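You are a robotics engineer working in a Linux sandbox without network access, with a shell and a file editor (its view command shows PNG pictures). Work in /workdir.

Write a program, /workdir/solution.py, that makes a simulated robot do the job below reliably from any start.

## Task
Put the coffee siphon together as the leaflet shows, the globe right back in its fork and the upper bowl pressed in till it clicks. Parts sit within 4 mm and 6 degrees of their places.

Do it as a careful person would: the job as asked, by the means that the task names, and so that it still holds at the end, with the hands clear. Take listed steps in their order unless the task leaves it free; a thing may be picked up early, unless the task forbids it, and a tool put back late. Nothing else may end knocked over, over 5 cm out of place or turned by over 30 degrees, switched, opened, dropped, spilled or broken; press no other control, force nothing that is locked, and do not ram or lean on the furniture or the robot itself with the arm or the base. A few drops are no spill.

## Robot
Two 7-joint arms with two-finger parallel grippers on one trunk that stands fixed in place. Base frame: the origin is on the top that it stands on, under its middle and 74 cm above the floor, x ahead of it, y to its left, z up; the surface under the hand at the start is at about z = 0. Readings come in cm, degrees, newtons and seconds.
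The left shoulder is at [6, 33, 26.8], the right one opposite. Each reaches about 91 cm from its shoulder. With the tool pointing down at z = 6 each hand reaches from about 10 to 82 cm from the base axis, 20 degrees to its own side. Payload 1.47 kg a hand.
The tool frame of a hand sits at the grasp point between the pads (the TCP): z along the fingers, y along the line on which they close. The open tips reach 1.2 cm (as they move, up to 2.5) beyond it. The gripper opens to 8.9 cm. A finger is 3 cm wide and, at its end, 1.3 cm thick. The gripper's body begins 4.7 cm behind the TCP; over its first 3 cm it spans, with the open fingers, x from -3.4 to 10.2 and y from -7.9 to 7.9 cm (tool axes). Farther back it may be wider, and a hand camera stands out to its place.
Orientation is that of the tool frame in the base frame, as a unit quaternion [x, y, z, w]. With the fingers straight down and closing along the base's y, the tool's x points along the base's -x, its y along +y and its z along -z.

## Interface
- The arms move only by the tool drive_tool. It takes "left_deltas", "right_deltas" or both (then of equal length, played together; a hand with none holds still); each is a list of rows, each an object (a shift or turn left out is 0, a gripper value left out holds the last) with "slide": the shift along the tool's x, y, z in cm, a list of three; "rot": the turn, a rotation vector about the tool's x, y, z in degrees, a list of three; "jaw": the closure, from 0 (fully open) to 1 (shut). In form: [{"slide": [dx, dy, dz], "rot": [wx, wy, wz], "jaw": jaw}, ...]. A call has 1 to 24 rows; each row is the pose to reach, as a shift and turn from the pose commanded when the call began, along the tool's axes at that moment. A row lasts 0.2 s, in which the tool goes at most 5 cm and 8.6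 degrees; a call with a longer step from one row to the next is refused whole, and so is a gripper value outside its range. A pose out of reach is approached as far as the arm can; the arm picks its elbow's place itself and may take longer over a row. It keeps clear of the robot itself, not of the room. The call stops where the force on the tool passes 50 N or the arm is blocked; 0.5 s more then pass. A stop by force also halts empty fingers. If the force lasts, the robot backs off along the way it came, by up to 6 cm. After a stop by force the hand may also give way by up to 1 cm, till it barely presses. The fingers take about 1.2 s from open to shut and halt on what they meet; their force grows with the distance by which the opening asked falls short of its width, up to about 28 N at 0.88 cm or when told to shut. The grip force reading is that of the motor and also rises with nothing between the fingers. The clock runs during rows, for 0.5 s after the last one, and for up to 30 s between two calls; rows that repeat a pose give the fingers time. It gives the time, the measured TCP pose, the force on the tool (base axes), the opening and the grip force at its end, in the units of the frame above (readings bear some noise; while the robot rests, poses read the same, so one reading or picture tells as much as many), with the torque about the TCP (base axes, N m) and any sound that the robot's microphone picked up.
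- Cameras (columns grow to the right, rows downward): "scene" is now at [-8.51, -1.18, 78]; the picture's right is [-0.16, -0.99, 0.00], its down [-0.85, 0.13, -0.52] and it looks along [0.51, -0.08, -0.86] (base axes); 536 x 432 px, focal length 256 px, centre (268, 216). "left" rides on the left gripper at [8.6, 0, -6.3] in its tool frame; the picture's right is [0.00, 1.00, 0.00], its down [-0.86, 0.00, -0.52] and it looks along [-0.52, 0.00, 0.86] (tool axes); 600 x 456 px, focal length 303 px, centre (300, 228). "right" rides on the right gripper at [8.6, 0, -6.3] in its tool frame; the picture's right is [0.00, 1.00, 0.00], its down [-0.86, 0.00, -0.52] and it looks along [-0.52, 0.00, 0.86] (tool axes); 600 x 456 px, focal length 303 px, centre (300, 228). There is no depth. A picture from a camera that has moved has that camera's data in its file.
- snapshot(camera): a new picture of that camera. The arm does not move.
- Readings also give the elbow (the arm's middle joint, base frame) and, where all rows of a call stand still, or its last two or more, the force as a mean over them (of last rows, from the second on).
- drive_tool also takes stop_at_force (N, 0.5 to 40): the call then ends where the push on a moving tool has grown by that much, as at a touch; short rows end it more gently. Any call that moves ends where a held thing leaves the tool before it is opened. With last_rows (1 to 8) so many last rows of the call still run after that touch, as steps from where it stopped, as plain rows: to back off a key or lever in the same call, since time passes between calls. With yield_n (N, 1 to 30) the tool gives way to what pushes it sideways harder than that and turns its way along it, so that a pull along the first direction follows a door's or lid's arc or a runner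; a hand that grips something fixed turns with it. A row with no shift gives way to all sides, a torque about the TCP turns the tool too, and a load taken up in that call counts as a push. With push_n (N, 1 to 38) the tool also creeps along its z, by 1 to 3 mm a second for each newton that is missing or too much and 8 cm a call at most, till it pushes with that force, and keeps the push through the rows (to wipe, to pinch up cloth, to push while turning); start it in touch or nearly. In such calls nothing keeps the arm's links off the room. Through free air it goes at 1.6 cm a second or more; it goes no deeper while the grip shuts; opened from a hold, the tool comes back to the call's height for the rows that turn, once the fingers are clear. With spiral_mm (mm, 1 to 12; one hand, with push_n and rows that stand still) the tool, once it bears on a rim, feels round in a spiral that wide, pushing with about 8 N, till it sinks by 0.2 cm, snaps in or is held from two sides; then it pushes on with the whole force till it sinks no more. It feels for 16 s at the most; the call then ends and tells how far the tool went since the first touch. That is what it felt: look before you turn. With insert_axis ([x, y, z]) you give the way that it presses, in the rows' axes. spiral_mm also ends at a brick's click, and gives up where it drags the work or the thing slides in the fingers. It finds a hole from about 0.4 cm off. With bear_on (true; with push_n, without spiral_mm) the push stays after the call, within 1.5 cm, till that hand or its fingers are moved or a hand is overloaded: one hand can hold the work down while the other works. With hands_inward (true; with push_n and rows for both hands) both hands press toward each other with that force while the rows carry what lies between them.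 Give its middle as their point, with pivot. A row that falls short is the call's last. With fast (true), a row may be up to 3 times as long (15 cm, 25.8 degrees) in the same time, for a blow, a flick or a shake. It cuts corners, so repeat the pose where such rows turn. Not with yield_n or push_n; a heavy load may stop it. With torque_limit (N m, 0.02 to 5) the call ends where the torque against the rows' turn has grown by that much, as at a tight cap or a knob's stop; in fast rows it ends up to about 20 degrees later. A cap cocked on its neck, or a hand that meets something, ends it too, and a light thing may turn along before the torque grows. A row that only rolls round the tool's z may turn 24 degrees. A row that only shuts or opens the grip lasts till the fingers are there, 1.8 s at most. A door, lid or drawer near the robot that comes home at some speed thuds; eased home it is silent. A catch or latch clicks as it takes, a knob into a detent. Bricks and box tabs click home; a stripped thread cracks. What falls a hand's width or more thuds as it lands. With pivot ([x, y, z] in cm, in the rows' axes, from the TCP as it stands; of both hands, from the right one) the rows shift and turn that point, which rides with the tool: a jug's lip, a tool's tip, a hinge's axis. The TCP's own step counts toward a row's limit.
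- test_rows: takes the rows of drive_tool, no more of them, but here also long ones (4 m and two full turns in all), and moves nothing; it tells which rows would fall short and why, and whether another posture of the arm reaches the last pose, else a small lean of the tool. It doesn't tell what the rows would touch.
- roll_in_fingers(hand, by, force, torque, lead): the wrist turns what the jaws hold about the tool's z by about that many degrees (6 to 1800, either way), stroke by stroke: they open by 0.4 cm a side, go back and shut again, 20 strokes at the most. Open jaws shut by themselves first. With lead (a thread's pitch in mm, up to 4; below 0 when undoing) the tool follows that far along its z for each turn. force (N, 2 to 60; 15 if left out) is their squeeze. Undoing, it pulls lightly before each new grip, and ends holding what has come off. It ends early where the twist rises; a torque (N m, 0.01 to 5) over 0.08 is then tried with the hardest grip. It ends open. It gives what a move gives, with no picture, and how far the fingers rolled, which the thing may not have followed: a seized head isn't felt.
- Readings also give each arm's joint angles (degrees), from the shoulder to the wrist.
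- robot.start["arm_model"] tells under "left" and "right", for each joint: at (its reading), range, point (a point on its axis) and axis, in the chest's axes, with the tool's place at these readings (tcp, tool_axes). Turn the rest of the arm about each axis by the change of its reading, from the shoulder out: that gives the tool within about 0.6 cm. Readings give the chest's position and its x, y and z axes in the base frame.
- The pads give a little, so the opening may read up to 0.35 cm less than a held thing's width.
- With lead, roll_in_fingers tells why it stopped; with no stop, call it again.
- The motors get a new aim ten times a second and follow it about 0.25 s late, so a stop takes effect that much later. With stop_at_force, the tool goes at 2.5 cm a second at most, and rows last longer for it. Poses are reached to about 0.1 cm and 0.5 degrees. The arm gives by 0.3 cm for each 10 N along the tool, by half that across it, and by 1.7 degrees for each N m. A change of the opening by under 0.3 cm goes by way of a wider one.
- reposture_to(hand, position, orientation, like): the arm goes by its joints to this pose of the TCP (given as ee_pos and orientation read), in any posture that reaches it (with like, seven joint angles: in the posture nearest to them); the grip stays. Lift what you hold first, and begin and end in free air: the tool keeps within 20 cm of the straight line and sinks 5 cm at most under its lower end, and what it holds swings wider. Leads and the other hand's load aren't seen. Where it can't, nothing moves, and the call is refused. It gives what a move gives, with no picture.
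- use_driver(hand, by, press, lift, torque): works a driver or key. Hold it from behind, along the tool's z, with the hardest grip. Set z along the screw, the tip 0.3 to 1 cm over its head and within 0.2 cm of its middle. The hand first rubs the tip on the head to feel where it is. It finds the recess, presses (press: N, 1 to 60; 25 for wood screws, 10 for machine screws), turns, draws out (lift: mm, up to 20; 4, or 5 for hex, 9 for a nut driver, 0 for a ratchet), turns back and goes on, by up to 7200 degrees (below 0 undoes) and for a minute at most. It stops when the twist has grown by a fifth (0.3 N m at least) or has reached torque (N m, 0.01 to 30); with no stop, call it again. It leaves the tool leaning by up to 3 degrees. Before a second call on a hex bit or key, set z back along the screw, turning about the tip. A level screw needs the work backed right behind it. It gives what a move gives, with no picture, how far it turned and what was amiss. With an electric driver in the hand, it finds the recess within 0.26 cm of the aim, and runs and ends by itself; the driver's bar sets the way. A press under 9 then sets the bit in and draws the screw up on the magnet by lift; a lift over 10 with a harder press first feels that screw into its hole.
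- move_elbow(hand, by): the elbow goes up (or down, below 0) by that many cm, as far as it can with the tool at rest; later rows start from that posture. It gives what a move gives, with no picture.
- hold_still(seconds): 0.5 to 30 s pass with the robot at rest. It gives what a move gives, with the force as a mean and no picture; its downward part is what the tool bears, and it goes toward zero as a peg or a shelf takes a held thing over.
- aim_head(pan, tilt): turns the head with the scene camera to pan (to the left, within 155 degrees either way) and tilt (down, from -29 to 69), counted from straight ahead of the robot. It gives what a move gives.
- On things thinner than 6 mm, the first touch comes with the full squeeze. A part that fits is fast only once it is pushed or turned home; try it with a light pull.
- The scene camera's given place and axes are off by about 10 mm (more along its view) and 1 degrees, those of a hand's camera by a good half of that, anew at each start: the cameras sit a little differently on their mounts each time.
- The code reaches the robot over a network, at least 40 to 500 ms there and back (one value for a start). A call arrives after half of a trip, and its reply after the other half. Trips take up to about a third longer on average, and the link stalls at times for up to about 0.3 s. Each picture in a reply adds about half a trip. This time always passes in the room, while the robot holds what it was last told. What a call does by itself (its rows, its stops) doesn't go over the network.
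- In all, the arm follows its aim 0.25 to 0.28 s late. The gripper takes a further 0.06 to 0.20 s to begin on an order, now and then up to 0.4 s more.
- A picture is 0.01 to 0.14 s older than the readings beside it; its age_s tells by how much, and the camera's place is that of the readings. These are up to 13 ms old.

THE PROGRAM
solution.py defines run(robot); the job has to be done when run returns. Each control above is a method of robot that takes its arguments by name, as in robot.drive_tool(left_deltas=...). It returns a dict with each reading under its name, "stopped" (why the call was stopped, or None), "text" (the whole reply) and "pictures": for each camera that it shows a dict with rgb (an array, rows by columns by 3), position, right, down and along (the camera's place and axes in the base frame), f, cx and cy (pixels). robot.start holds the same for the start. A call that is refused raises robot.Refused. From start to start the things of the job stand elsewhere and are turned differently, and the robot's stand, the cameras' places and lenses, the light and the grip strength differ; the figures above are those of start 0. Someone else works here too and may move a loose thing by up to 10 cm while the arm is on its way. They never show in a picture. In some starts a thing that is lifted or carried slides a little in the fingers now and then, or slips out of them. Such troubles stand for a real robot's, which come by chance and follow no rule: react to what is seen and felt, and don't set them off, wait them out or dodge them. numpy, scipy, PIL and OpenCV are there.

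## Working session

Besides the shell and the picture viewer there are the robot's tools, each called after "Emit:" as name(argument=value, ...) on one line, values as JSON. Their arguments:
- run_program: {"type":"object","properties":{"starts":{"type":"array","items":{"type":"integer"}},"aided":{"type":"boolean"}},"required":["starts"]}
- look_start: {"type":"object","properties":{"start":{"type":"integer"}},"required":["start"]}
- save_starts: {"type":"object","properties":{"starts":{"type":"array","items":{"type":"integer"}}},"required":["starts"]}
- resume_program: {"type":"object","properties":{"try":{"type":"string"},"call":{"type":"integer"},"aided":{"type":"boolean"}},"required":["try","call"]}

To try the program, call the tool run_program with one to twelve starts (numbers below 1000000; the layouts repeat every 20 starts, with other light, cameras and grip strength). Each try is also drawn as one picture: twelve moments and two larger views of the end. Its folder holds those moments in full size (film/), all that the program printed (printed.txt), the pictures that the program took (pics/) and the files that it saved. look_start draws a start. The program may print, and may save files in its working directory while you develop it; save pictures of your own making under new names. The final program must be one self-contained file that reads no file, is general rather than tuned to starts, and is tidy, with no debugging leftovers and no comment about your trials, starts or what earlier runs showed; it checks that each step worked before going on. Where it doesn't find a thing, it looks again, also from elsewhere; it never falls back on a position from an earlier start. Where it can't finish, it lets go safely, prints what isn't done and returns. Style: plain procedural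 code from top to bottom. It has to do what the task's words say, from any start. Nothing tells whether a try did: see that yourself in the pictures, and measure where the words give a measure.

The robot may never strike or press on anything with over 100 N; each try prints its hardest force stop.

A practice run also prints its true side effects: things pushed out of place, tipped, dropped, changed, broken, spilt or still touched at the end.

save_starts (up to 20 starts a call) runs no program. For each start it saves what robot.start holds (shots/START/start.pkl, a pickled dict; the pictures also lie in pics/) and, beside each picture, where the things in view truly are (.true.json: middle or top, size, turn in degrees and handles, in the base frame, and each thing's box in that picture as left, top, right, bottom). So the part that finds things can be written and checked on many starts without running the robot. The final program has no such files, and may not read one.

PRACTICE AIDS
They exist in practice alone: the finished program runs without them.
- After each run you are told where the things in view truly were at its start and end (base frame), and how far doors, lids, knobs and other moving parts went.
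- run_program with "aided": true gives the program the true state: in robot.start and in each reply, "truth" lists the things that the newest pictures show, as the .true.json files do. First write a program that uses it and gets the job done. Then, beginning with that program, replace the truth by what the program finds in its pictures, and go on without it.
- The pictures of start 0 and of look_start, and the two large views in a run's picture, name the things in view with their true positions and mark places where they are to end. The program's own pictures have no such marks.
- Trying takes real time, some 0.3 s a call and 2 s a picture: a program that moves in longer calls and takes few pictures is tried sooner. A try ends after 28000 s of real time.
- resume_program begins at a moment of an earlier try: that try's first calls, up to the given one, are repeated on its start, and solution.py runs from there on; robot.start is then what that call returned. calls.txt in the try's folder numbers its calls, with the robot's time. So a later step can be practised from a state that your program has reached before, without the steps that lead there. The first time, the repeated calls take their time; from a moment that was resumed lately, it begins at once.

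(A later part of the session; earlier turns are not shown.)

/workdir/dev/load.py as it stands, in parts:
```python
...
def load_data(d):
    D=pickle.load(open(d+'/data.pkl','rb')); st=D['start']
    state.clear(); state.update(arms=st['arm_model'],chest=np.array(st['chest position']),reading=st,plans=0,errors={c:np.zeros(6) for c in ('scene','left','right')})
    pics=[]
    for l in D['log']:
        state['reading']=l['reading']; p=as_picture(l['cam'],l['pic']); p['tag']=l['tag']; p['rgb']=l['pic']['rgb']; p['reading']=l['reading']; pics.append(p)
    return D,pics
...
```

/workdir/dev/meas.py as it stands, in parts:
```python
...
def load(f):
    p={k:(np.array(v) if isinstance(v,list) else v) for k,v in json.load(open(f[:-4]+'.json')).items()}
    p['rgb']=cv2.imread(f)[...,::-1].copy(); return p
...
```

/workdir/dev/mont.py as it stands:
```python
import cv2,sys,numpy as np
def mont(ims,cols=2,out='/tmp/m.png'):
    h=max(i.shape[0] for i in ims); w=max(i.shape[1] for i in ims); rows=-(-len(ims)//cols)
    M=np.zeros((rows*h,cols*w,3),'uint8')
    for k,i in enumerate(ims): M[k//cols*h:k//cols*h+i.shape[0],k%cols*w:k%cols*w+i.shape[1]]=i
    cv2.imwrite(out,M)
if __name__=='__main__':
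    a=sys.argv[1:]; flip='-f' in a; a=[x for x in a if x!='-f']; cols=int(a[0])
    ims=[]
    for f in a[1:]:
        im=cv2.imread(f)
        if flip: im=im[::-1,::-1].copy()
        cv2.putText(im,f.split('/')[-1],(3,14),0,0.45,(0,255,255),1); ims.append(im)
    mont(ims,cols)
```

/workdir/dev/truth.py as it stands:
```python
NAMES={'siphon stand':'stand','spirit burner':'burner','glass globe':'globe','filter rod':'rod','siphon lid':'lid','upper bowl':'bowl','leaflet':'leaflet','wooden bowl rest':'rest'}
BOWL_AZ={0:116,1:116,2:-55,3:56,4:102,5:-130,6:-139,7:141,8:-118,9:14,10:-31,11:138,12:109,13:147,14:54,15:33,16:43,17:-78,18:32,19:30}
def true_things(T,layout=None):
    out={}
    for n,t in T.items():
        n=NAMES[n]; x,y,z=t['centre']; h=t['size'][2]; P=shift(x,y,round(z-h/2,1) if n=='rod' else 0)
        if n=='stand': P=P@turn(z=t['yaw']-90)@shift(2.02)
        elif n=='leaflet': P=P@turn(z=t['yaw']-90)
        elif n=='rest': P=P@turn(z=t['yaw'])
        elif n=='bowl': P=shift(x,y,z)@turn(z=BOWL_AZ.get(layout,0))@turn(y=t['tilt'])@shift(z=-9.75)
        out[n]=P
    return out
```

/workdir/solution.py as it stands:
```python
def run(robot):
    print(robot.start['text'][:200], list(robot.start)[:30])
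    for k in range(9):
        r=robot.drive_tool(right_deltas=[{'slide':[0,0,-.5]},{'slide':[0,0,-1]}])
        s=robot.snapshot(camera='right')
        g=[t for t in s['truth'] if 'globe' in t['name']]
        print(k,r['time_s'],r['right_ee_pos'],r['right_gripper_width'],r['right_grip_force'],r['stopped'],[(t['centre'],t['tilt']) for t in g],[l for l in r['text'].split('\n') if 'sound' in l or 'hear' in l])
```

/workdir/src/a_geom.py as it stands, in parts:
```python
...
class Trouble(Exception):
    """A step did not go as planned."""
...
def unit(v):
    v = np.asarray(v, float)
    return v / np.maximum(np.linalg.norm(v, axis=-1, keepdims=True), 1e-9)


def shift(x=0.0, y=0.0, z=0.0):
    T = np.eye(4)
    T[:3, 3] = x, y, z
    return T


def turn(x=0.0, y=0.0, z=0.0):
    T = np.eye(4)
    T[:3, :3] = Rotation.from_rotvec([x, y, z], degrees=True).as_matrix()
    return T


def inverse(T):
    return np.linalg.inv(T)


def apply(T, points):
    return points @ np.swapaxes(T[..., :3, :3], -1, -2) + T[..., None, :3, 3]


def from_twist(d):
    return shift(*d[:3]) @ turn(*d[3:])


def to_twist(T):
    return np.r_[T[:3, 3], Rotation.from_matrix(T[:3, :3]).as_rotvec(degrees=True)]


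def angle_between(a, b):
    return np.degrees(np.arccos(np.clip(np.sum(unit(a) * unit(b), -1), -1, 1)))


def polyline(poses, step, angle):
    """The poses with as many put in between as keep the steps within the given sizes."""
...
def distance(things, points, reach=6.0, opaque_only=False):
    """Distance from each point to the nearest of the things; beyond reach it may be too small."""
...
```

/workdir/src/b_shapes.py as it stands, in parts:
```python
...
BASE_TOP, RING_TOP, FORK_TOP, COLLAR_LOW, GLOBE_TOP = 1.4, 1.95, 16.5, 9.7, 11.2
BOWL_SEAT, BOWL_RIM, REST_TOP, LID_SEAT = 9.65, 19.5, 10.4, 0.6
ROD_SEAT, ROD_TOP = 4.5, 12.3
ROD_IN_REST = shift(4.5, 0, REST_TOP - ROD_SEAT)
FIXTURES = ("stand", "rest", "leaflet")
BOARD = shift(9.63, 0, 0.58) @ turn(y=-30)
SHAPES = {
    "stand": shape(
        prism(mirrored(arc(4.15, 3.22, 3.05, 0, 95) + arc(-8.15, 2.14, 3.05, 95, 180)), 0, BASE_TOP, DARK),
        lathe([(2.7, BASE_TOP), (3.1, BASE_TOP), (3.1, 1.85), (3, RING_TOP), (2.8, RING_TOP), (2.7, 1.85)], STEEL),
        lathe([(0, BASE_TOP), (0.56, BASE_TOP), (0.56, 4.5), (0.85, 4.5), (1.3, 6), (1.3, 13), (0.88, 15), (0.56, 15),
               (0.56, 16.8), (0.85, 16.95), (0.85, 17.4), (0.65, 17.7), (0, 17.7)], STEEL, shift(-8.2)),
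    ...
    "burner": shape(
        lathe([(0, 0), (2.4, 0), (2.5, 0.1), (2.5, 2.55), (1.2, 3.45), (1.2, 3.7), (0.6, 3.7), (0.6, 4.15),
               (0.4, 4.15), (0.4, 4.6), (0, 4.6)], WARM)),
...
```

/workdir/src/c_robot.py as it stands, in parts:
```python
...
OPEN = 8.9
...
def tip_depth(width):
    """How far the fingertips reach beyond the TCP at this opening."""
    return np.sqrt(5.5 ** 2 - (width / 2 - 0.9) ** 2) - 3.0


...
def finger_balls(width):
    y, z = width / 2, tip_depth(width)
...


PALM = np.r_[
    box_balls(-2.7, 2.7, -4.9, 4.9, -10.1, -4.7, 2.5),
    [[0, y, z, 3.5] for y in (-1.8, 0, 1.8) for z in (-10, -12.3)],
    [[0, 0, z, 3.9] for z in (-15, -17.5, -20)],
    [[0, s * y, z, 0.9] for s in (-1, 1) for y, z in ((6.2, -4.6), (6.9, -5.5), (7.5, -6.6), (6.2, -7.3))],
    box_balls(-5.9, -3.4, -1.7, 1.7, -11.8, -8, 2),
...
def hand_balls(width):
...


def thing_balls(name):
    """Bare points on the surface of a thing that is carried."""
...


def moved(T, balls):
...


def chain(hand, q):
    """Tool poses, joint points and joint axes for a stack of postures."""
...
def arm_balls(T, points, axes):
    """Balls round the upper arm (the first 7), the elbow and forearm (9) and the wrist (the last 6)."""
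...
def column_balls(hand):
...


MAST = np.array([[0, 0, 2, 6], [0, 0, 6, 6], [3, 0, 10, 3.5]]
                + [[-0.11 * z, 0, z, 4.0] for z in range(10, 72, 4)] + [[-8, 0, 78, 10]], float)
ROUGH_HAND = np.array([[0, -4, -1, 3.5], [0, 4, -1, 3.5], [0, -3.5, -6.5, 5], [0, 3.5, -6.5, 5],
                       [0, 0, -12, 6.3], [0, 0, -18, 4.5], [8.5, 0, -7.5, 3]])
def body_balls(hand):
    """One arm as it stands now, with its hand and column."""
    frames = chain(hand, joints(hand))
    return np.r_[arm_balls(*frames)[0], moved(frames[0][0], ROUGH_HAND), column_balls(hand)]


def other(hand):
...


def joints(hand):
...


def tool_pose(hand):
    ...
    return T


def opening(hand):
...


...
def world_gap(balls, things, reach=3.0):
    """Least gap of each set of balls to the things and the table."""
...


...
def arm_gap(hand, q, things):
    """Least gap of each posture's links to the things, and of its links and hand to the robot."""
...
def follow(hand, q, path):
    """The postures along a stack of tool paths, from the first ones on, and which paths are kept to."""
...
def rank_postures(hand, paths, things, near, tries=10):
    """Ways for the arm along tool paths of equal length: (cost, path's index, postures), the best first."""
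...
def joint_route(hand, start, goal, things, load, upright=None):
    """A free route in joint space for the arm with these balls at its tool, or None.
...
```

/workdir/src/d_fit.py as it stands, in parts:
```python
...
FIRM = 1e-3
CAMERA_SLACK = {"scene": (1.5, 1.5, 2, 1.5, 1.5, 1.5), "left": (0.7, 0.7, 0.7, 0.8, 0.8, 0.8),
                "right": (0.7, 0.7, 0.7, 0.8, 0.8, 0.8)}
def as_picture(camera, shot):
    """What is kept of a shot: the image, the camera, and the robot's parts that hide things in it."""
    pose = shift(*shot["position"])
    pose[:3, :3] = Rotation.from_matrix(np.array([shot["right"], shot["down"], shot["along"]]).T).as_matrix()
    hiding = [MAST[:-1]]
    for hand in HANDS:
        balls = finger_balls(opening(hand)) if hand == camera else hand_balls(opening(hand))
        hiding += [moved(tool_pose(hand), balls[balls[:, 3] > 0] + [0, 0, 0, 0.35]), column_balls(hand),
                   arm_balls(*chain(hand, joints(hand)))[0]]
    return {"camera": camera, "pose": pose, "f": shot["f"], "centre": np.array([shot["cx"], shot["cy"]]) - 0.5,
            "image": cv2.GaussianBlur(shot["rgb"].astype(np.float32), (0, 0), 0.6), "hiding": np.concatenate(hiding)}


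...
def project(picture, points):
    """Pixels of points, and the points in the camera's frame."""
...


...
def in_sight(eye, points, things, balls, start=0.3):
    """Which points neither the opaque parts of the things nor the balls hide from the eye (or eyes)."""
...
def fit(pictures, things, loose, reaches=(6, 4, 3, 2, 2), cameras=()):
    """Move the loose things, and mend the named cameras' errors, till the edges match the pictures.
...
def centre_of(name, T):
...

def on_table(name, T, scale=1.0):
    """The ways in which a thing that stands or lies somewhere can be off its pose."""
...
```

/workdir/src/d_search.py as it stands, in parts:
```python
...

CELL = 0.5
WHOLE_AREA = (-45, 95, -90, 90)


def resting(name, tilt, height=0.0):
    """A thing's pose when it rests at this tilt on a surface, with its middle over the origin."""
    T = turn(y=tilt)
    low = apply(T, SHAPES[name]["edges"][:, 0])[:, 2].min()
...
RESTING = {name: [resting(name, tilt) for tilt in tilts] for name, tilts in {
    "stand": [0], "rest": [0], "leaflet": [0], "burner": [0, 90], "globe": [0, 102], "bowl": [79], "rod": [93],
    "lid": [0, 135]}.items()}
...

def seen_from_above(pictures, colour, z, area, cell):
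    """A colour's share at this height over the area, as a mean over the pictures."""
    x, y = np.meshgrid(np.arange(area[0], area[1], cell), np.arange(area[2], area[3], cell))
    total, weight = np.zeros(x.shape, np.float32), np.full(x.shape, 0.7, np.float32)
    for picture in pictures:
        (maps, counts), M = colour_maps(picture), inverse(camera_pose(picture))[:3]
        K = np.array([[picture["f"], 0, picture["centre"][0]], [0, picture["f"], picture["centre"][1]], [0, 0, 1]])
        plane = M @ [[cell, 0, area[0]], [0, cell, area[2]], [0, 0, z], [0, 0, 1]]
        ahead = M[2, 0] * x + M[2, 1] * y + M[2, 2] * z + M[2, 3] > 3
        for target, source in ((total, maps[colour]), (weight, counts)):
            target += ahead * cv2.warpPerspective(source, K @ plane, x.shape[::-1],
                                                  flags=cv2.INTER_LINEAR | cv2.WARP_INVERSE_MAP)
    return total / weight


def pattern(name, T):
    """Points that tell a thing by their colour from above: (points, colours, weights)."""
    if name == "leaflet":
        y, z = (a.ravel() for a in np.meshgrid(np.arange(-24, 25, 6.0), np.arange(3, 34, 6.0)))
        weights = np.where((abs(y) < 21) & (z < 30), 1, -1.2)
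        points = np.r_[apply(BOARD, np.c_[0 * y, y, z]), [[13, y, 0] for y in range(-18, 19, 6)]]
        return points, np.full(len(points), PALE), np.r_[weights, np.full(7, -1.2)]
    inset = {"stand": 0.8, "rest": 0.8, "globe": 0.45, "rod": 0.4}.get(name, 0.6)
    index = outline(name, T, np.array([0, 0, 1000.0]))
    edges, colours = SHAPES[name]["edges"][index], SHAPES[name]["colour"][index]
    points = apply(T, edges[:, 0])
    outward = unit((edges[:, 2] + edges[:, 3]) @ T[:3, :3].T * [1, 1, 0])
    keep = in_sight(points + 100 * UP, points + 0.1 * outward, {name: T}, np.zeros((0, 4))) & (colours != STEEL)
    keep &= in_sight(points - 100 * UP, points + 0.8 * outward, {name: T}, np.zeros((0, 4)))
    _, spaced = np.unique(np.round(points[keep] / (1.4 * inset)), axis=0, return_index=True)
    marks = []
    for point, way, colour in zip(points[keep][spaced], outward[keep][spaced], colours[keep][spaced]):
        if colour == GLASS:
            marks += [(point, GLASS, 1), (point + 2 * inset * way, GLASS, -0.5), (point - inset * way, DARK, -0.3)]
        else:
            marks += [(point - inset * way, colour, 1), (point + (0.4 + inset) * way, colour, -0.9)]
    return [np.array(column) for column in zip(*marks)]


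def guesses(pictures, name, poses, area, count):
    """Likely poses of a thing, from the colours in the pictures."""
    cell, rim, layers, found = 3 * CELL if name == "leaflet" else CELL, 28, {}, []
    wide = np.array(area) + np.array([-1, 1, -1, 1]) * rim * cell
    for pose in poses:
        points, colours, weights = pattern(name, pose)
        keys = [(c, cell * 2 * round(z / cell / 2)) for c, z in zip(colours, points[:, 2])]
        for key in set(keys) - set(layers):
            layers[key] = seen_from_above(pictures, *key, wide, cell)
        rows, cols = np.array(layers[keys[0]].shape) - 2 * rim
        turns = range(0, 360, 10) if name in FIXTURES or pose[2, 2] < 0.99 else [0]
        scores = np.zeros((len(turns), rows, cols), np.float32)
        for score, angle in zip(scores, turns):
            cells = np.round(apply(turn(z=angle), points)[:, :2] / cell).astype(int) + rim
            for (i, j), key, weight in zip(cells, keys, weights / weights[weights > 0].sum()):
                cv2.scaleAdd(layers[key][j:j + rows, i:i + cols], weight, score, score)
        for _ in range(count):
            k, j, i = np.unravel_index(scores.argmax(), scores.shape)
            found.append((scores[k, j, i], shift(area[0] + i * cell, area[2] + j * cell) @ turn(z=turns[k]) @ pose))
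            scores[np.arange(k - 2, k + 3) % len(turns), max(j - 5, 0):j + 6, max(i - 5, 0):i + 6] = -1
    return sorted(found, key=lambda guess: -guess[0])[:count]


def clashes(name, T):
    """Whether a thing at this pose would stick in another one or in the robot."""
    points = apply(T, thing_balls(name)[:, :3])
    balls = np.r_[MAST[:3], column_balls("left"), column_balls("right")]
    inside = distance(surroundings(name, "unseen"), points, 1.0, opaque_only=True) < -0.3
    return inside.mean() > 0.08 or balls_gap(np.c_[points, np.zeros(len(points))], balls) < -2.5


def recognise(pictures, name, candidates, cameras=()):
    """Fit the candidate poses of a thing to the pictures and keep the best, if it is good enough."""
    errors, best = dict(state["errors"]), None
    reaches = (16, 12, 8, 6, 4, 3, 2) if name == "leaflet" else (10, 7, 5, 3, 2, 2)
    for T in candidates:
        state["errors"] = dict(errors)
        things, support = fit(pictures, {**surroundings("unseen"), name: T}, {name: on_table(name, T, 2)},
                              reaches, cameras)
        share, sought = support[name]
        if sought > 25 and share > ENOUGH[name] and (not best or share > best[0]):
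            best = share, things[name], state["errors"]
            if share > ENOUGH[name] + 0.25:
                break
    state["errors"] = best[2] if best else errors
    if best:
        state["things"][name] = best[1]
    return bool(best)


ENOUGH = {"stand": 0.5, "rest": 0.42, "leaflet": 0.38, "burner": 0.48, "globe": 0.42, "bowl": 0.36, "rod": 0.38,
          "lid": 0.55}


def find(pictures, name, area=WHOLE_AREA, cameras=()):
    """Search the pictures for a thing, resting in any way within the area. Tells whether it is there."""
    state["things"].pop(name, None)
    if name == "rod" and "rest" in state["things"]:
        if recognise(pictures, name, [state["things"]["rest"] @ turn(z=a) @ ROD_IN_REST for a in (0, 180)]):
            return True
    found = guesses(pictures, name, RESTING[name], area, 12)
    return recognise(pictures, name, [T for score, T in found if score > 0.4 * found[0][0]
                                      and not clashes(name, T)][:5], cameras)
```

View /tmp/m.png

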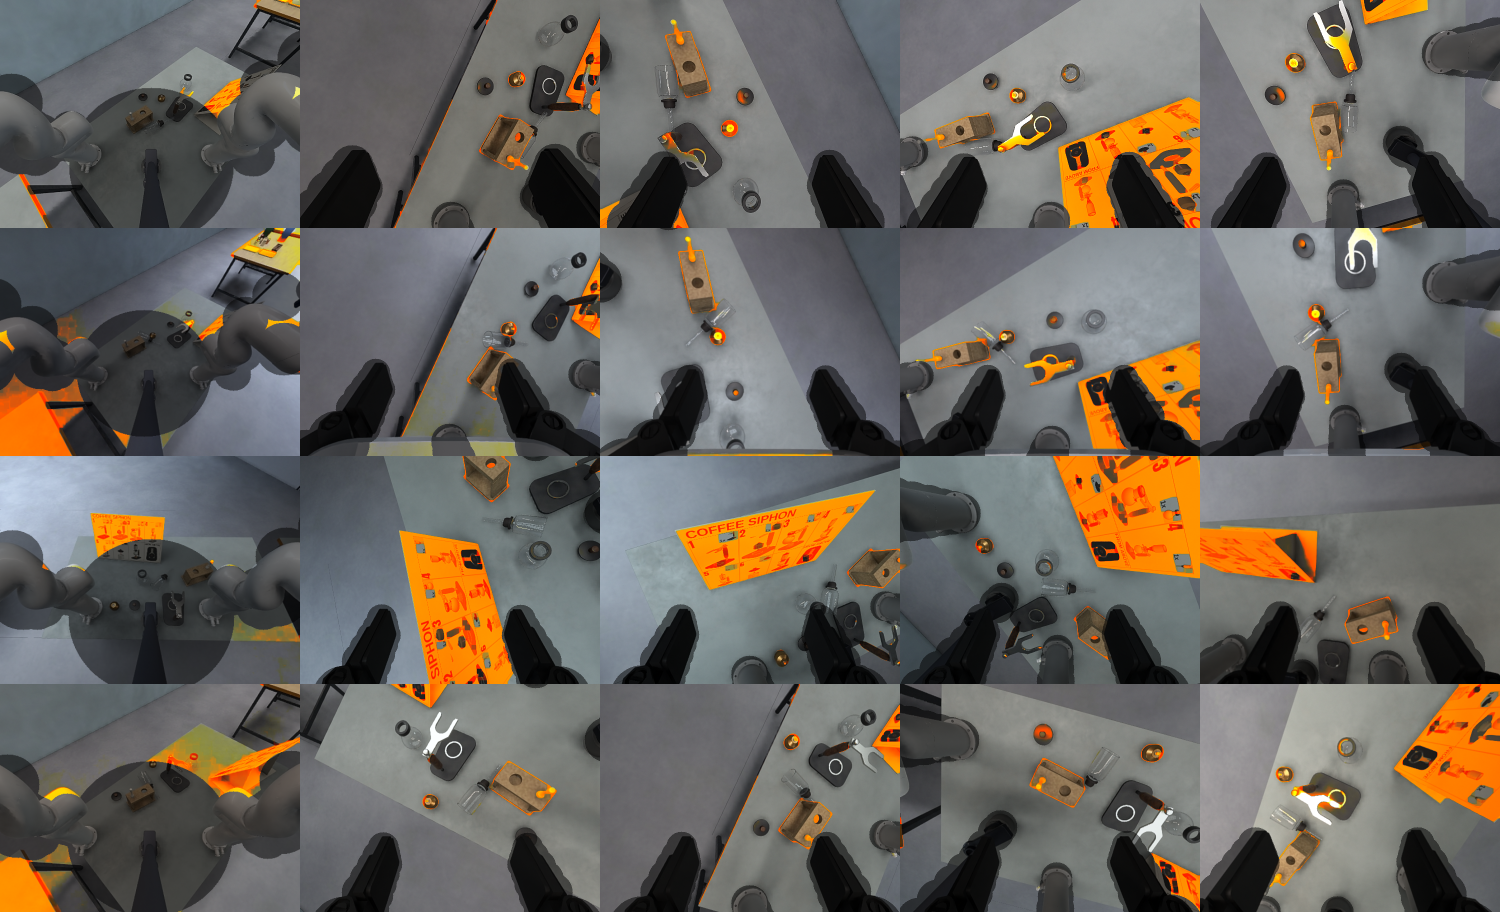

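```bash
cd /workdir && python3 - <<'E'
import re
p='src/d_fit.py'; s=open(p).read()
s=s.replace("    hiding = [MAST[:-1]]\n","    hiding = [MAST[:-1] * [1, 1, 1, 0.7] if camera in HANDS else MAST[:-5] * [1, 1, 1, 0.6]]\n")
open(p,'w').write(s)
p='src/d_search.py'; s=open(p).read()
a=s.index('    if name == "leaflet":\n        y, z'); b=s.index('    inset = {')
s=s[:a]+s[b:]
s=s.replace('cell, rim, layers, found = 3 * CELL if name == "leaflet" else CELL, 28, {}, []','cell, rim, layers, found = CELL, 28, {}, []')
s=s.replace('"stand": [0], "rest": [0], "leaflet": [0], "burner"','"stand": [0], "rest": [0], "burner"')
s=s.replace('''def clashes(name, T):''','''def leaflet_guesses(pictures):
    """Likely poses of the leaflet's easel: those whose silhouette covers most of what is pale."""
    corners = np.array([(x, y, z) for x, z in ((-9.65, 0), (9.65, 0), (-5.4, 26.6)) for y in (-21, 21)], float)
    gains = [cv2.resize(1.6 * maps[PALE] - 0.6 * counts, None, fx=1 / 8, fy=1 / 8, interpolation=cv2.INTER_AREA)
             for maps, counts in map(colour_maps, pictures)]

    def cover(places):
        poses, total = np.array([shift(x, y) @ turn(z=a) for x, y, a in places]), np.zeros(len(places))
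        for picture, gain in zip(pictures, gains):
            pixels = np.clip(project(picture, apply(poses, corners))[0], -8000, 8000).round().astype(np.int32)
            for k, polygon in enumerate(pixels):
                total[k] += np.vdot(cv2.fillConvexPoly(0 * gain, cv2.convexHull(polygon), 1, shift=3), gain)
        return total, poses

    x0, x1, y0, y1 = WHOLE_AREA
    grid, found = np.mgrid[x0:x1:10, y0:y1:10, 0:360:30].reshape(3, -1).T, []
    for place in grid[np.argsort(-cover(grid)[0])[:10]]:
        for size in np.geomspace(4, 0.7, 9):
            near = place + size * np.mgrid[-1:2, -1:2, -2:3:2].reshape(3, -1).T
            total, poses = cover(near)
            place = near[total.argmax()]
        found.append((total.max(), poses[total.argmax()]))
    return sorted(found, key=lambda guess: -guess[0])


def clashes(name, T):''')
s=s.replace('''    found = guesses(pictures, name, RESTING[name], area, 12)
''','''    found = leaflet_guesses(pictures) if name == "leaflet" else guesses(pictures, name, RESTING[name], area, 12)
''')
open(p,'w').write(s)
E
cat > dev/t_leaf.py <<'E'
exec(open('/workdir/dev/load.py').read())
REF=pickle.load(open('dev/ref.pkl','rb'))
for L in range(20):
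    D,pics=load_data(REF[L]['dir']); pics=pics[:7]; state['errors']=dict(REF[L]['errors']); th=REF[L]['things']; state['things']={n:th[n] for n in('stand','rest')}
    t=time.time(); G=leaflet_guesses(pics); out=f'{L} {time.time()-t:.1f}s '
    for s,T in G[:3]:
        r=fit(pics,{**state['things'],'leaflet':T},{'leaflet':on_table('leaflet',T,2)},(16,12,8,6,4,3,2)); T2=r[0]['leaflet']
        e=lambda T:(f"{np.linalg.norm(T[:2,3]-th['leaflet'][:2,3]):.1f},{angle_between(T[:3,0],th['leaflet'][:3,0]):.0f}" if 'leaflet' in th else f'{T[:2,3]}')
        out+=f"| {s:.0f} {e(T)} -> {e(T2)} {r[1]['leaflet'][0]:.2f} {r[1]['leaflet'][1]:.0f}"
    print(out,flush=True)
E
python3 dev/t_leaf.py
```

```text
0 0.9s | 693 0.8,1 -> 0.0,0 0.70 1116| 693 1.0,1 -> 0.0,0 0.71 1112| 693 1.1,0 -> 0.0,0 0.71 1112
1 0.9s | 386 0.2,0 -> 0.0,0 0.68 541| 385 0.7,1 -> 0.0,0 0.59 529| 373 11.6,92 -> 11.6,93 0.36 469
2 0.9s | 592 0.6,2 -> 0.0,0 0.65 870| 591 0.5,2 -> 0.0,0 0.65 871| 590 0.5,0 -> 0.0,0 0.65 871
3 0.9s | 320 0.4,0 -> 0.1,0 0.56 664| 317 0.4,1 -> 0.1,0 0.56 664| 311 1.6,180 -> 2.3,178 0.33 479
4 0.9s | 758 0.9,1 -> 0.1,0 0.66 1024| 758 0.2,0 -> 0.1,0 0.66 1024| 757 0.8,0 -> 0.1,0 0.66 1024
5 0.9s | 726 0.9,1 -> 0.1,0 0.60 993| 725 0.8,2 -> 0.0,0 0.61 991| 725 0.8,2 -> 0.0,0 0.61 992
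6 0.9s | 817 0.2,1 -> 0.0,0 0.63 1010| 815 0.2,1 -> 0.0,0 0.63 1009| 815 0.2,1 -> 0.0,0 0.63 1009
7 0.9s | 3388 0.9,1 -> 0.0,0 0.44 2911| 3384 0.7,0 -> 0.0,0 0.44 2909| 3384 0.9,1 -> 0.0,0 0.44 2908
8 0.9s | 568 0.1,1 -> 0.2,0 0.53 1098| 565 0.1,1 -> 0.2,0 0.53 1098| 565 0.1,1 -> 0.2,0 0.53 1098
9 0.9s | 542 0.8,1 -> 0.0,0 0.57 901| 538 0.3,1 -> 0.0,0 0.57 901| 535 1.0,2 -> 0.1,0 0.57 902
10 1.1s | 763 0.8,0 -> 0.0,0 0.57 1246| 761 0.4,1 -> 0.0,0 0.57 1246| 758 0.8,0 -> 0.0,0 0.57 1246
11 1.0s | 691 0.9,1 -> 0.0,0 0.59 899| 688 1.1,1 -> 0.0,0 0.59 898| 687 2.1,0 -> 2.5,0 0.51 911
12 1.2s | 615 0.2,2 -> 0.0,0 0.65 1002| 613 0.3,1 -> 0.0,0 0.65 1002| 611 0.6,2 -> 0.0,0 0.65 1001
13 1.2s | 235 1.1,180 -> 1.2,180 0.37 432| 233 0.2,0 -> 0.0,0 0.60 651| 233 0.8,0 -> 0.0,0 0.60 651
14 1.1s | 432 0.4,0 -> 0.0,0 0.62 996| 431 0.5,1 -> 0.0,0 0.61 997| 430 0.5,0 -> 0.0,0 0.61 997
15 1.2s | 585 0.6,2 -> 0.0,0 0.67 957| 583 1.1,0 -> 0.0,0 0.67 957| 581 0.8,2 -> 0.0,0 0.67 957
16 1.4s | 503 0.2,1 -> 0.0,0 0.63 1046| 503 0.7,1 -> 0.0,0 0.63 1046| 502 0.1,1 -> 0.0,0 0.63 1045
17 1.1s | 288 1.0,180 -> 2.2,180 0.47 426| 287 0.8,180 -> 2.2,180 0.47 430| 286 1.0,179 -> 2.2,180 0.47 427
18 1.2s | 757 [-15.58  10.84] -> [-15.62  10.84] 0.51 1175| 756 [-16.22  10.97] -> [-15.62  10.84] 0.51 1176| 756 [-16.26  11.47] -> [-15.64  10.96] 0.51 1174
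19 1.3s | 589 [ 50.18 -61.54] -> [ 49.3  -61.41] 0.36 995| 589 [ 49.57 -60.8 ] -> [ 48.98 -60.7 ] 0.54 1040| 587 [ 49.42 -61.44] -> [ 48.97 -60.72] 0.54 1029
```

```bash
cd /workdir && python3 - <<'E'
p='src/d_search.py'; s=open(p).read()
s=s.replace('''    for place in grid[np.argsort(-cover(grid)[0])[:10]]:
''','''    best = grid[np.argsort(-cover(grid)[0])[:3]]
    for place in np.r_[best, best + [0, 0, 180]]:
''')
s=s.replace("and not clashes(name, T)][:5], cameras)","and not clashes(name, T)][:6], cameras)")
open(p,'w').write(s)
E
cat > dev/t_det.py <<'E'
exec(open('/workdir/dev/load.py').read())
REF=pickle.load(open('dev/ref.pkl','rb'))
def perr(n,A,B):
    d=np.linalg.norm(centre_of(n,A)-centre_of(n,B)); a=angle_between(A[:3,0],B[:3,0]) if n in FIXTURES else angle_between(A[:3,2],B[:3,2]); return d,(min(a,180-a) if n=='rest' else a)
_fit=fit; LOGF=[]
def fit(pics,th,loose,*a):
    r=_fit(pics,th,loose,*a); n=list(loose)[0]; LOGF.append((r[1][n],r[0][n])); return r
for L in map(int,sys.argv[1:]) if sys.argv[1:] else range(20):
    D,pics=load_data(REF[L]['dir']); pics=pics[:7]; th=REF[L]['things']; out=f'{L:2d}'; t=time.time(); state['things']={}
    for n in ('stand','rest','leaflet','burner','lid','globe','bowl','rod'):
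        LOGF.clear(); ok=find(pics,n,cameras=tuple(CAMERA_SLACK) if n in('stand','rest') else ())
        out+=f'|{n[:2]} '
        if n not in th: out+=f'{ok}'; continue
        E=[perr(n,T,th[n]) for s,T in LOGF]; good=[s for (s,T),e in zip(LOGF,E) if e[0]<1.5 and e[1]<10]; bad=[s for (s,T),e in zip(LOGF,E) if not(e[0]<1.5 and e[1]<10)]
        f=lambda l:'%.0f,%.0f'%(100*max(l)[0],max(l)[1]) if l else '-'
        out+=f'{f(good)}/{f(bad)} '+((f'ERR{perr(n,state["things"][n],th[n])[0]:.1f}' if perr(n,state["things"][n],th[n])[0]>.35 else '') if ok else 'MISS')
    print(out,f'{time.time()-t:.0f}s',flush=True)
E
export OMP_NUM_THREADS=1 OPENBLAS_NUM_THREADS=1; (python3 dev/t_det.py 0 1 2 3 4 5 6 7 8 9 > /tmp/a.txt & python3 dev/t_det.py 10 11 12 13 14 15 16 17 18 19 > /tmp/b.txt; wait); cat /tmp/a.txt /tmp/b.txt
```

```text
 0|st 69,1840/29,1760 |re 73,1349/- |le 71,1105/- |bu 84,424/- |li 87,357/- |gl 74,405/- |bo 64,393/- |ro 69,251/20,240  13s
 1|st 79,1689/- |re 63,1207/21,1302 |le -/47,468 ERR2.8|bu 79,192/- |li 77,349/44,415 |gl 61,249/33,359 |bo 55,436/35,109 |ro 67,191/15,227  18s
 2|st 76,1913/- |re 64,1128/37,1141 |le 59,850/36,769 ERR0.7|bu 71,329/51,187 |li 81,354/- |gl 56,306/35,417 |bo 54,474/32,161 |ro 61,168/12,223  20s
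 3|st 79,1280/- |re 63,1241/17,1400 |le 55,655/35,292 |bu 69,392/44,239 |li 76,350/42,402 |gl 63,415/33,380 |bo 54,423/35,410 |ro 51,217/15,188  20s
 4|st 79,1938/- |re 63,1299/21,1416 |le 64,1034/- |bu 69,270/50,169 |li 81,358/- |gl 68,459/- |bo 53,359/65,6 |ro 57,218/16,238  14s
 5|st 78,1464/- |re 63,1356/45,1313 |le 59,999/35,919 |bu 73,330/- |li 81,343/- |gl 67,409/- |bo 50,418/65,10 |ro 52,205/14,203  17s
 6|st 73,2028/26,1957 |re 69,1186/- |le 63,1002/19,775 |bu 74,409/- |li 85,296/- |gl 69,468/- |bo 51,448/31,445 |ro 66,114/15,175  15s
 7|st 79,1394/- |re 65,1309/20,1224 |le 44,2894/16,3551 |bu 71,246/52,138 |li 70,264/44,319 |gl 67,427/35,201 |bo 53,430/35,256 |ro 53,96/13,215  25s
 8|st 75,1770/28,1786 |re 66,1411/21,1419 |le 55,1101/41,1085 |bu 79,432/- |li 82,338/- |gl 69,461/- |bo 56,336/68,7 |ro 59,181/12,245  17s
 9|st 82,1710/- |re 69,1215/- |le 63,892/31,819 |bu 81,428/- |li 85,347/- |gl 74,373/- |bo 62,368/- |ro 75,181/11,201  9s
10|st 78,1926/- |re 69,1361/- |le 55,1269/38,1156 |bu 81,406/- |li 82,338/- |gl 71,450/- |bo 58,430/33,440 |ro 64,225/-  16s
11|st 72,1893/20,388 |re 60,1281/19,1430 |le 58,903/38,795 |bu 73,285/- |li 77,371/45,451 |gl 67,579/64,7 |bo 47,408/51,2 |ro 59,201/16,212  20s
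12|st 75,1475/- |re 72,1267/- |le 66,992/- |bu 81,413/- |li 85,316/- |gl 77,468/- |bo 60,456/35,454 |ro 71,210/14,201  12s
13|st 79,1665/- |re 64,1171/22,1352 |le 60,644/49,479 |bu 75,390/- |li 81,344/- |gl 70,345/- |bo 51,417/32,404 |ro 68,199/14,199  15s
14|st 83,1797/- |re 66,1438/21,1330 |le 59,997/37,771 |bu 80,334/- |li 87,349/- |gl 69,315/- |bo 62,440/- |ro 66,241/18,227  16s
15|st 80,1696/- |re 67,1226/- |le 65,980/- |bu 79,412/- |li 84,321/- |gl 72,399/- |bo 54,287/42,110 |ro 77,194/-  11s
16|st 80,1967/- |re 71,1351/- |le 63,1059/52,859 |bu 79,292/- |li 83,258/- |gl 72,490/- |bo 60,469/34,470 |ro 72,223/-  15s
17|st 79,1561/- |re 66,1267/25,1331 |le 55,666/45,427 |bu 75,332/- |li 85,344/- |gl 70,449/- |bo 57,466/31,466 |ro 71,221/12,206  16s
18|st 77,1816/- |re 74,1388/- |le True|bu 78,308/- |li 88,344/- |gl 74,571/- |bo 68,462/- |ro 63,221/-  14s
19|st 76,2022/- |re 63,1257/17,1397 |le True|bu 78,431/- |li 84,264/- |gl 70,431/- |bo 53,419/46,5 |ro 58,210/15,230  16s
```

```bash
cd /workdir && cp -r src /tmp/src_old && python3 - <<'E'
p='src/b_shapes.py'; s=open(p).read()
s=s.replace("(2.4, 0), (2.5, 0.1), (2.5, 2.55)","(2.38, 0), (2.47, 0.1), (2.47, 2.55)")
open(p,'w').write(s)

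p='src/c_robot.py'; s=open(p).read()
s=s.replace('''    """One arm as it stands now, with its hand and column."""
    frames = chain(hand, joints(hand))
    return np.r_[arm_balls(*frames)[0], moved(frames[0][0], ROUGH_HAND), column_balls(hand)]
''','''    """One arm with its hand and column, as it stands now and in the postures that are booked for it."""
    frames = chain(hand, [joints(hand), *state["booked"].get(hand, [])])
    return np.concatenate([*arm_balls(*frames), *moved(frames[0], ROUGH_HAND), column_balls(hand)])


def carried_balls(hand):
    """A hand, with the part that it may hold, in the tool's frame."""
    balls = hand_balls(opening(hand))
    if state["held"] and state["held"][0] == hand:
        _, name, hold = state["held"]
        return np.r_[balls, moved(inverse(hold), thing_balls(name))]
    return balls
''')
open(p,'w').write(s)

p='src/d_fit.py'; s=open(p).read()
s+='''

def adrift(name, T, cm, degrees):
    """The ways in which a part can be off its pose where nothing is known to hold it."""
    return T @ shift(*np.mean(SHAPES[name]["box"], 0)), np.array([cm, cm, cm, degrees, degrees, FIRM])
'''
open(p,'w').write(s)

p='src/d_search.py'; s=open(p).read()
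a=s.index('def recognise(')
s=s[:a]+'''def recognise(pictures, name, candidates, cameras=()):
    """Fit the candidate poses of a thing to the pictures and keep the best, if it is good enough."""
    errors, best = dict(state["errors"]), None
    reaches = (16, 12, 8, 6, 4, 3, 2) if name == "leaflet" else (10, 7, 5, 3, 2, 2)
    for T in candidates:
        state["errors"] = dict(errors)
        things, support = fit(pictures, {**surroundings("unseen"), name: T}, {name: on_table(name, T, 2)},
                              reaches, cameras)
        if name in PARTS and support[name][0] < ENOUGH[name] + 0.15:
            propped = fit(pictures, things, {name: adrift(name, things[name], 1.5, 12)}, reaches)
            if propped[1][name][0] > support[name][0] + 0.1:
                things, support = propped
        share, sought = support[name]
        share *= sought / (sought + 10)
        if sought > 40 and share > ENOUGH[name] and (not best or share > best[0]):
            best = share, things[name], state["errors"]
            if share > ENOUGH[name] + 0.22:
                break
    state["errors"] = best[2] if best else errors
    state["things"].pop(name, None)
    if best:
        state["things"][name] = best[1]
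    return bool(best)


def find(pictures, name, cameras=()):
    """Search the pictures for a thing, resting in any way. Tells whether it is there."""
    if name == "rod" and "rest" in state["things"]:
        if recognise(pictures, name, [state["things"]["rest"] @ turn(z=a) @ ROD_IN_REST for a in (0, 180)]):
            return True
    found = leaflet_guesses(pictures) if name == "leaflet" else guesses(pictures, name, 12)
    likely = [T for score, T in found if score > 0.4 * found[0][0] and not clashes(name, T)]
    return recognise(pictures, name, likely[:6], cameras)


'''
s=s.replace('''CELL = 0.5
WHOLE_AREA = (-45, 95, -90, 90)
''','''CELL = 0.5
AREA = (-45, 95, -90, 90)

# The share of a thing's edges that pictures have to show for it to count as seen.
ENOUGH = {"stand": 0.5, "rest": 0.46, "leaflet": 0.36, "burner": 0.5, "globe": 0.42, "bowl": 0.37, "rod": 0.36,
          "lid": 0.52}
''').replace('WHOLE_AREA','AREA')
a=s.index('def guesses('); b=s.index('def leaflet_guesses')
s=s[:a]+'''def guesses(pictures, name, count):
    """Likely poses of a thing, from the colours in the pictures."""
    rim, layers, found = 28, {}, []
    wide = np.array(AREA) + np.array([-1, 1, -1, 1]) * rim * CELL
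    for pose in RESTING[name]:
        points, colours, weights = pattern(name, pose)
        keys = [(colour, round(z)) for colour, z in zip(colours, points[:, 2])]
        for key in set(keys) - set(layers):
            layers[key] = seen_from_above(pictures, *key, wide)
        rows, cols = np.array(layers[keys[0]].shape) - 2 * rim
        turns = range(0, 360, 10) if name in FIXTURES or pose[2, 2] < 0.99 else [0]
        scores = np.zeros((len(turns), rows, cols), np.float32)
        for score, angle in zip(scores, turns):
            cells = np.round(apply(turn(z=angle), points)[:, :2] / CELL).astype(int) + rim
            for (i, j), key, weight in zip(cells, keys, weights / weights[weights > 0].sum()):
                cv2.scaleAdd(layers[key][j:j + rows, i:i + cols], weight, score, score)
        for _ in range(count):
            k, j, i = np.unravel_index(scores.argmax(), scores.shape)
            found.append((scores[k, j, i], shift(AREA[0] + i * CELL, AREA[2] + j * CELL) @ turn(z=turns[k]) @ pose))
            scores[np.arange(k - 2, k + 3) % len(turns), max(j - 5, 0):j + 6, max(i - 5, 0):i + 6] = -1
    return sorted(found, key=lambda guess: -guess[0])[:count]


'''+s[b:]
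s=s.replace("def seen_from_above(pictures, colour, z, area, cell):","def seen_from_above(pictures, colour, z, area):").replace("area[1], cell), np.arange(area[2], area[3], cell)","area[1], CELL), np.arange(area[2], area[3], CELL)").replace("[[cell, 0, area[0]], [0, cell, area[2]]","[[CELL, 0, area[0]], [0, CELL, area[2]]")
open(p,'w').write(s)
E
cat > src/e_move.py <<'E'
# ---------------------------------------------------------------- moving

CAMERA = shift(8.6, 0, -6.3) @ turn(y=-31.2) @ turn(z=90)


def surroundings(*without):
    return {name: T for name, T in state["things"].items() if name not in without}


def call(control, **arguments):
    """Use one of the robot's controls and keep its readings."""
    try:
        reply = getattr(state["robot"], control)(**arguments)
    except state["robot"].Refused as refusal:
        raise Trouble(f"{control} was refused: {refusal}") from refusal
    if "left_ee_pos" in reply:
        state["reading"] = reply
        if state["held"]:
            hand, name, hold = state["held"]
            state["things"][name] = tool_pose(hand) @ inverse(hold)
    return reply


def pause(seconds=0.5):
    call("hold_still", seconds=seconds)


def check_hold():
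    """Make sure that the part which is being carried is still between the fingers."""
    if state["held"]:
        hand, name, _ = state["held"]
        if state["reading"][hand + "_grip_force"] < 12 or state["reading"].get("stopped"):
            pause(1.5)
        if opening(hand) < 0.4 or state["reading"][hand + "_grip_force"] < 5:
            state["held"] = None
            del state["things"][name]
            raise Trouble(f"the {name} is no longer in the fingers")


def drive(hand, poses, **options):
    """Move the tool through the poses, one row each. Returns why it stopped, or None."""
    for first in range(0, len(poses), 24):
        part = poses[first:first + 24]
        twists = [to_twist(inverse(state["aim"][hand]) @ T) for T in part]
        rows = [{"slide": d[:3].tolist(), "rot": d[3:].tolist()} for d in twists]
        stopped = call("drive_tool", **{hand + "_deltas": rows}, **options)["stopped"]
        if not stopped and (abs(to_twist(inverse(part[-1]) @ tool_pose(hand))) > [2, 2, 2, 5, 5, 5]).any():
            stopped = "out of reach"
        state["aim"][hand] = tool_pose(hand) if stopped else part[-1]
        check_hold()
        if stopped:
            return stopped
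    return None


def glide(hand, *poses, step=2.0, **options):
    """Move the tool in straight lines from pose to pose. Returns why it stopped, or None."""
    return drive(hand, polyline([state["aim"][hand], *poses], step, 2 * step)[1:], **options)


def home_in(hand, goal, **options):
    """Glide to a pose and take up what the arm lags behind its aim. Returns why it stopped, or None."""
    stopped = glide(hand, goal, **options)
    for _ in range(3):
        miss = inverse(tool_pose(hand)) @ goal
        if stopped or (abs(to_twist(miss)) < [0.04, 0.04, 0.04, 0.25, 0.25, 0.25]).all():
            break
        stopped = glide(hand, state["aim"][hand] @ miss, **options)
    return stopped


def set_opening(hand, width):
    call("drive_tool", **{hand + "_deltas": [{"jaw": float(np.clip(1 - width / OPEN, 0, 1))}]})


def travel(hand, goal, route):
    """Take the arm along a route in joint space, to end with its tool at the goal."""
    stops = []
    for a, b in zip(route, route[1:]):
        stops += list(np.linspace(a, b, int(abs(b - a).max() / 60) + 2)[1:])
    for k, q in enumerate(stops):
        T = goal if k == len(stops) - 1 else chain(hand, q)[0][0]
        stopped = call("reposture_to", hand=hand, position=T[:3, 3].tolist(), like=q.tolist(),
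                       orientation=Rotation.from_matrix(T[:3, :3]).as_quat().tolist())["stopped"]
        state["aim"][hand] = tool_pose(hand) if stopped else T
        check_hold()
        if stopped:
            raise Trouble(f"the {hand} arm stopped: {stopped}")


def go_to_one_of(hand, poses):
    """Take the empty hand to the easiest of the poses. Tells whether there was one."""
    things, balls = surroundings(), hand_balls(opening(hand))
    poses = poses[world_gap(moved(poses, balls), things) > 2.5]
    if len(poses):
        for _, i, q in rank_postures(hand, poses[:, None], things, joints(hand), 6)[:4]:
            route = joint_route(hand, joints(hand), q[0], things, balls)
            if route:
                travel(hand, poses[i], route)
                return True
    return False


def view_poses(target, away, leans, bearings, rolls=range(0, 360, 30)):
    """Tool poses that aim the hand's camera at a point, leaning from straight above toward the bearings."""
    return np.array([shift(*target) @ turn(z=b) @ turn(y=lean) @ shift(z=away) @ turn(z=r - b) @ turn(x=180)
                     for lean in leans for b in bearings for r in rolls]) @ inverse(CAMERA)


def park(hand):
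    """Fold an arm away, high and to its own side, with its camera on the table there."""
    side = 1 if hand == "left" else -1
    for x, y in ((36, 48), (46, 36), (20, 52)):
        poses = view_poses((x, side * y, 0), 58, [20], [side * 130])
        if np.linalg.norm((tool_pose(hand) @ CAMERA - poses[0] @ CAMERA)[:3, 3]) < 2 or go_to_one_of(hand, poses):
            return


def withdraw(hand):
    """Draw a hand, with what it holds, out from among the things and up."""
    tool, balls = tool_pose(hand), carried_balls(hand)
    things = surroundings("unseen", *(state["held"] or ())[1:2])
    if tool[2, 3] > 40 and world_gap(moved(tool[None], balls), things)[0] > 2.5:
        return
    frame = state["things"].get("stand", np.eye(4))
    ways = [-tool[:3, 2]] + [(frame @ turn(z=a))[:3, 0] + 0.04 * UP for a in range(0, 360, 45)]
    rise, choices = shift(z=max(34 - tool[2, 3], 9)), []
    for out in [0 * UP] + [far * way for far in (4, 8, 14) for way in ways]:
        corners = [shift(*out) @ tool, rise @ shift(*out) @ tool]
        path = polyline([tool, *corners], 1.5, 1)[1:]
        postures, kept = follow(hand, joints(hand)[None], path[None, ::3])
        gaps = np.r_[world_gap(moved(path, balls), things), arm_gap(hand, postures[0], things)]
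        choices.append((np.sum(np.maximum(0.5 - gaps, 0) ** 2) + 0.02 * np.linalg.norm(out) + 0.5 * (not kept[0]),
                        corners))
    corners = min(choices, key=lambda choice: choice[0])[1]
    glide(hand, corners[0], shift(z=6) @ corners[0], stop_at_force=8)
    glide(hand, shift(z=corners[1][2, 3] - state["aim"][hand][2, 3]) @ state["aim"][hand], step=3)


E
cat > src/f_plan.py <<'E'
# ---------------------------------------------------------------- ways to take a part and to put it in

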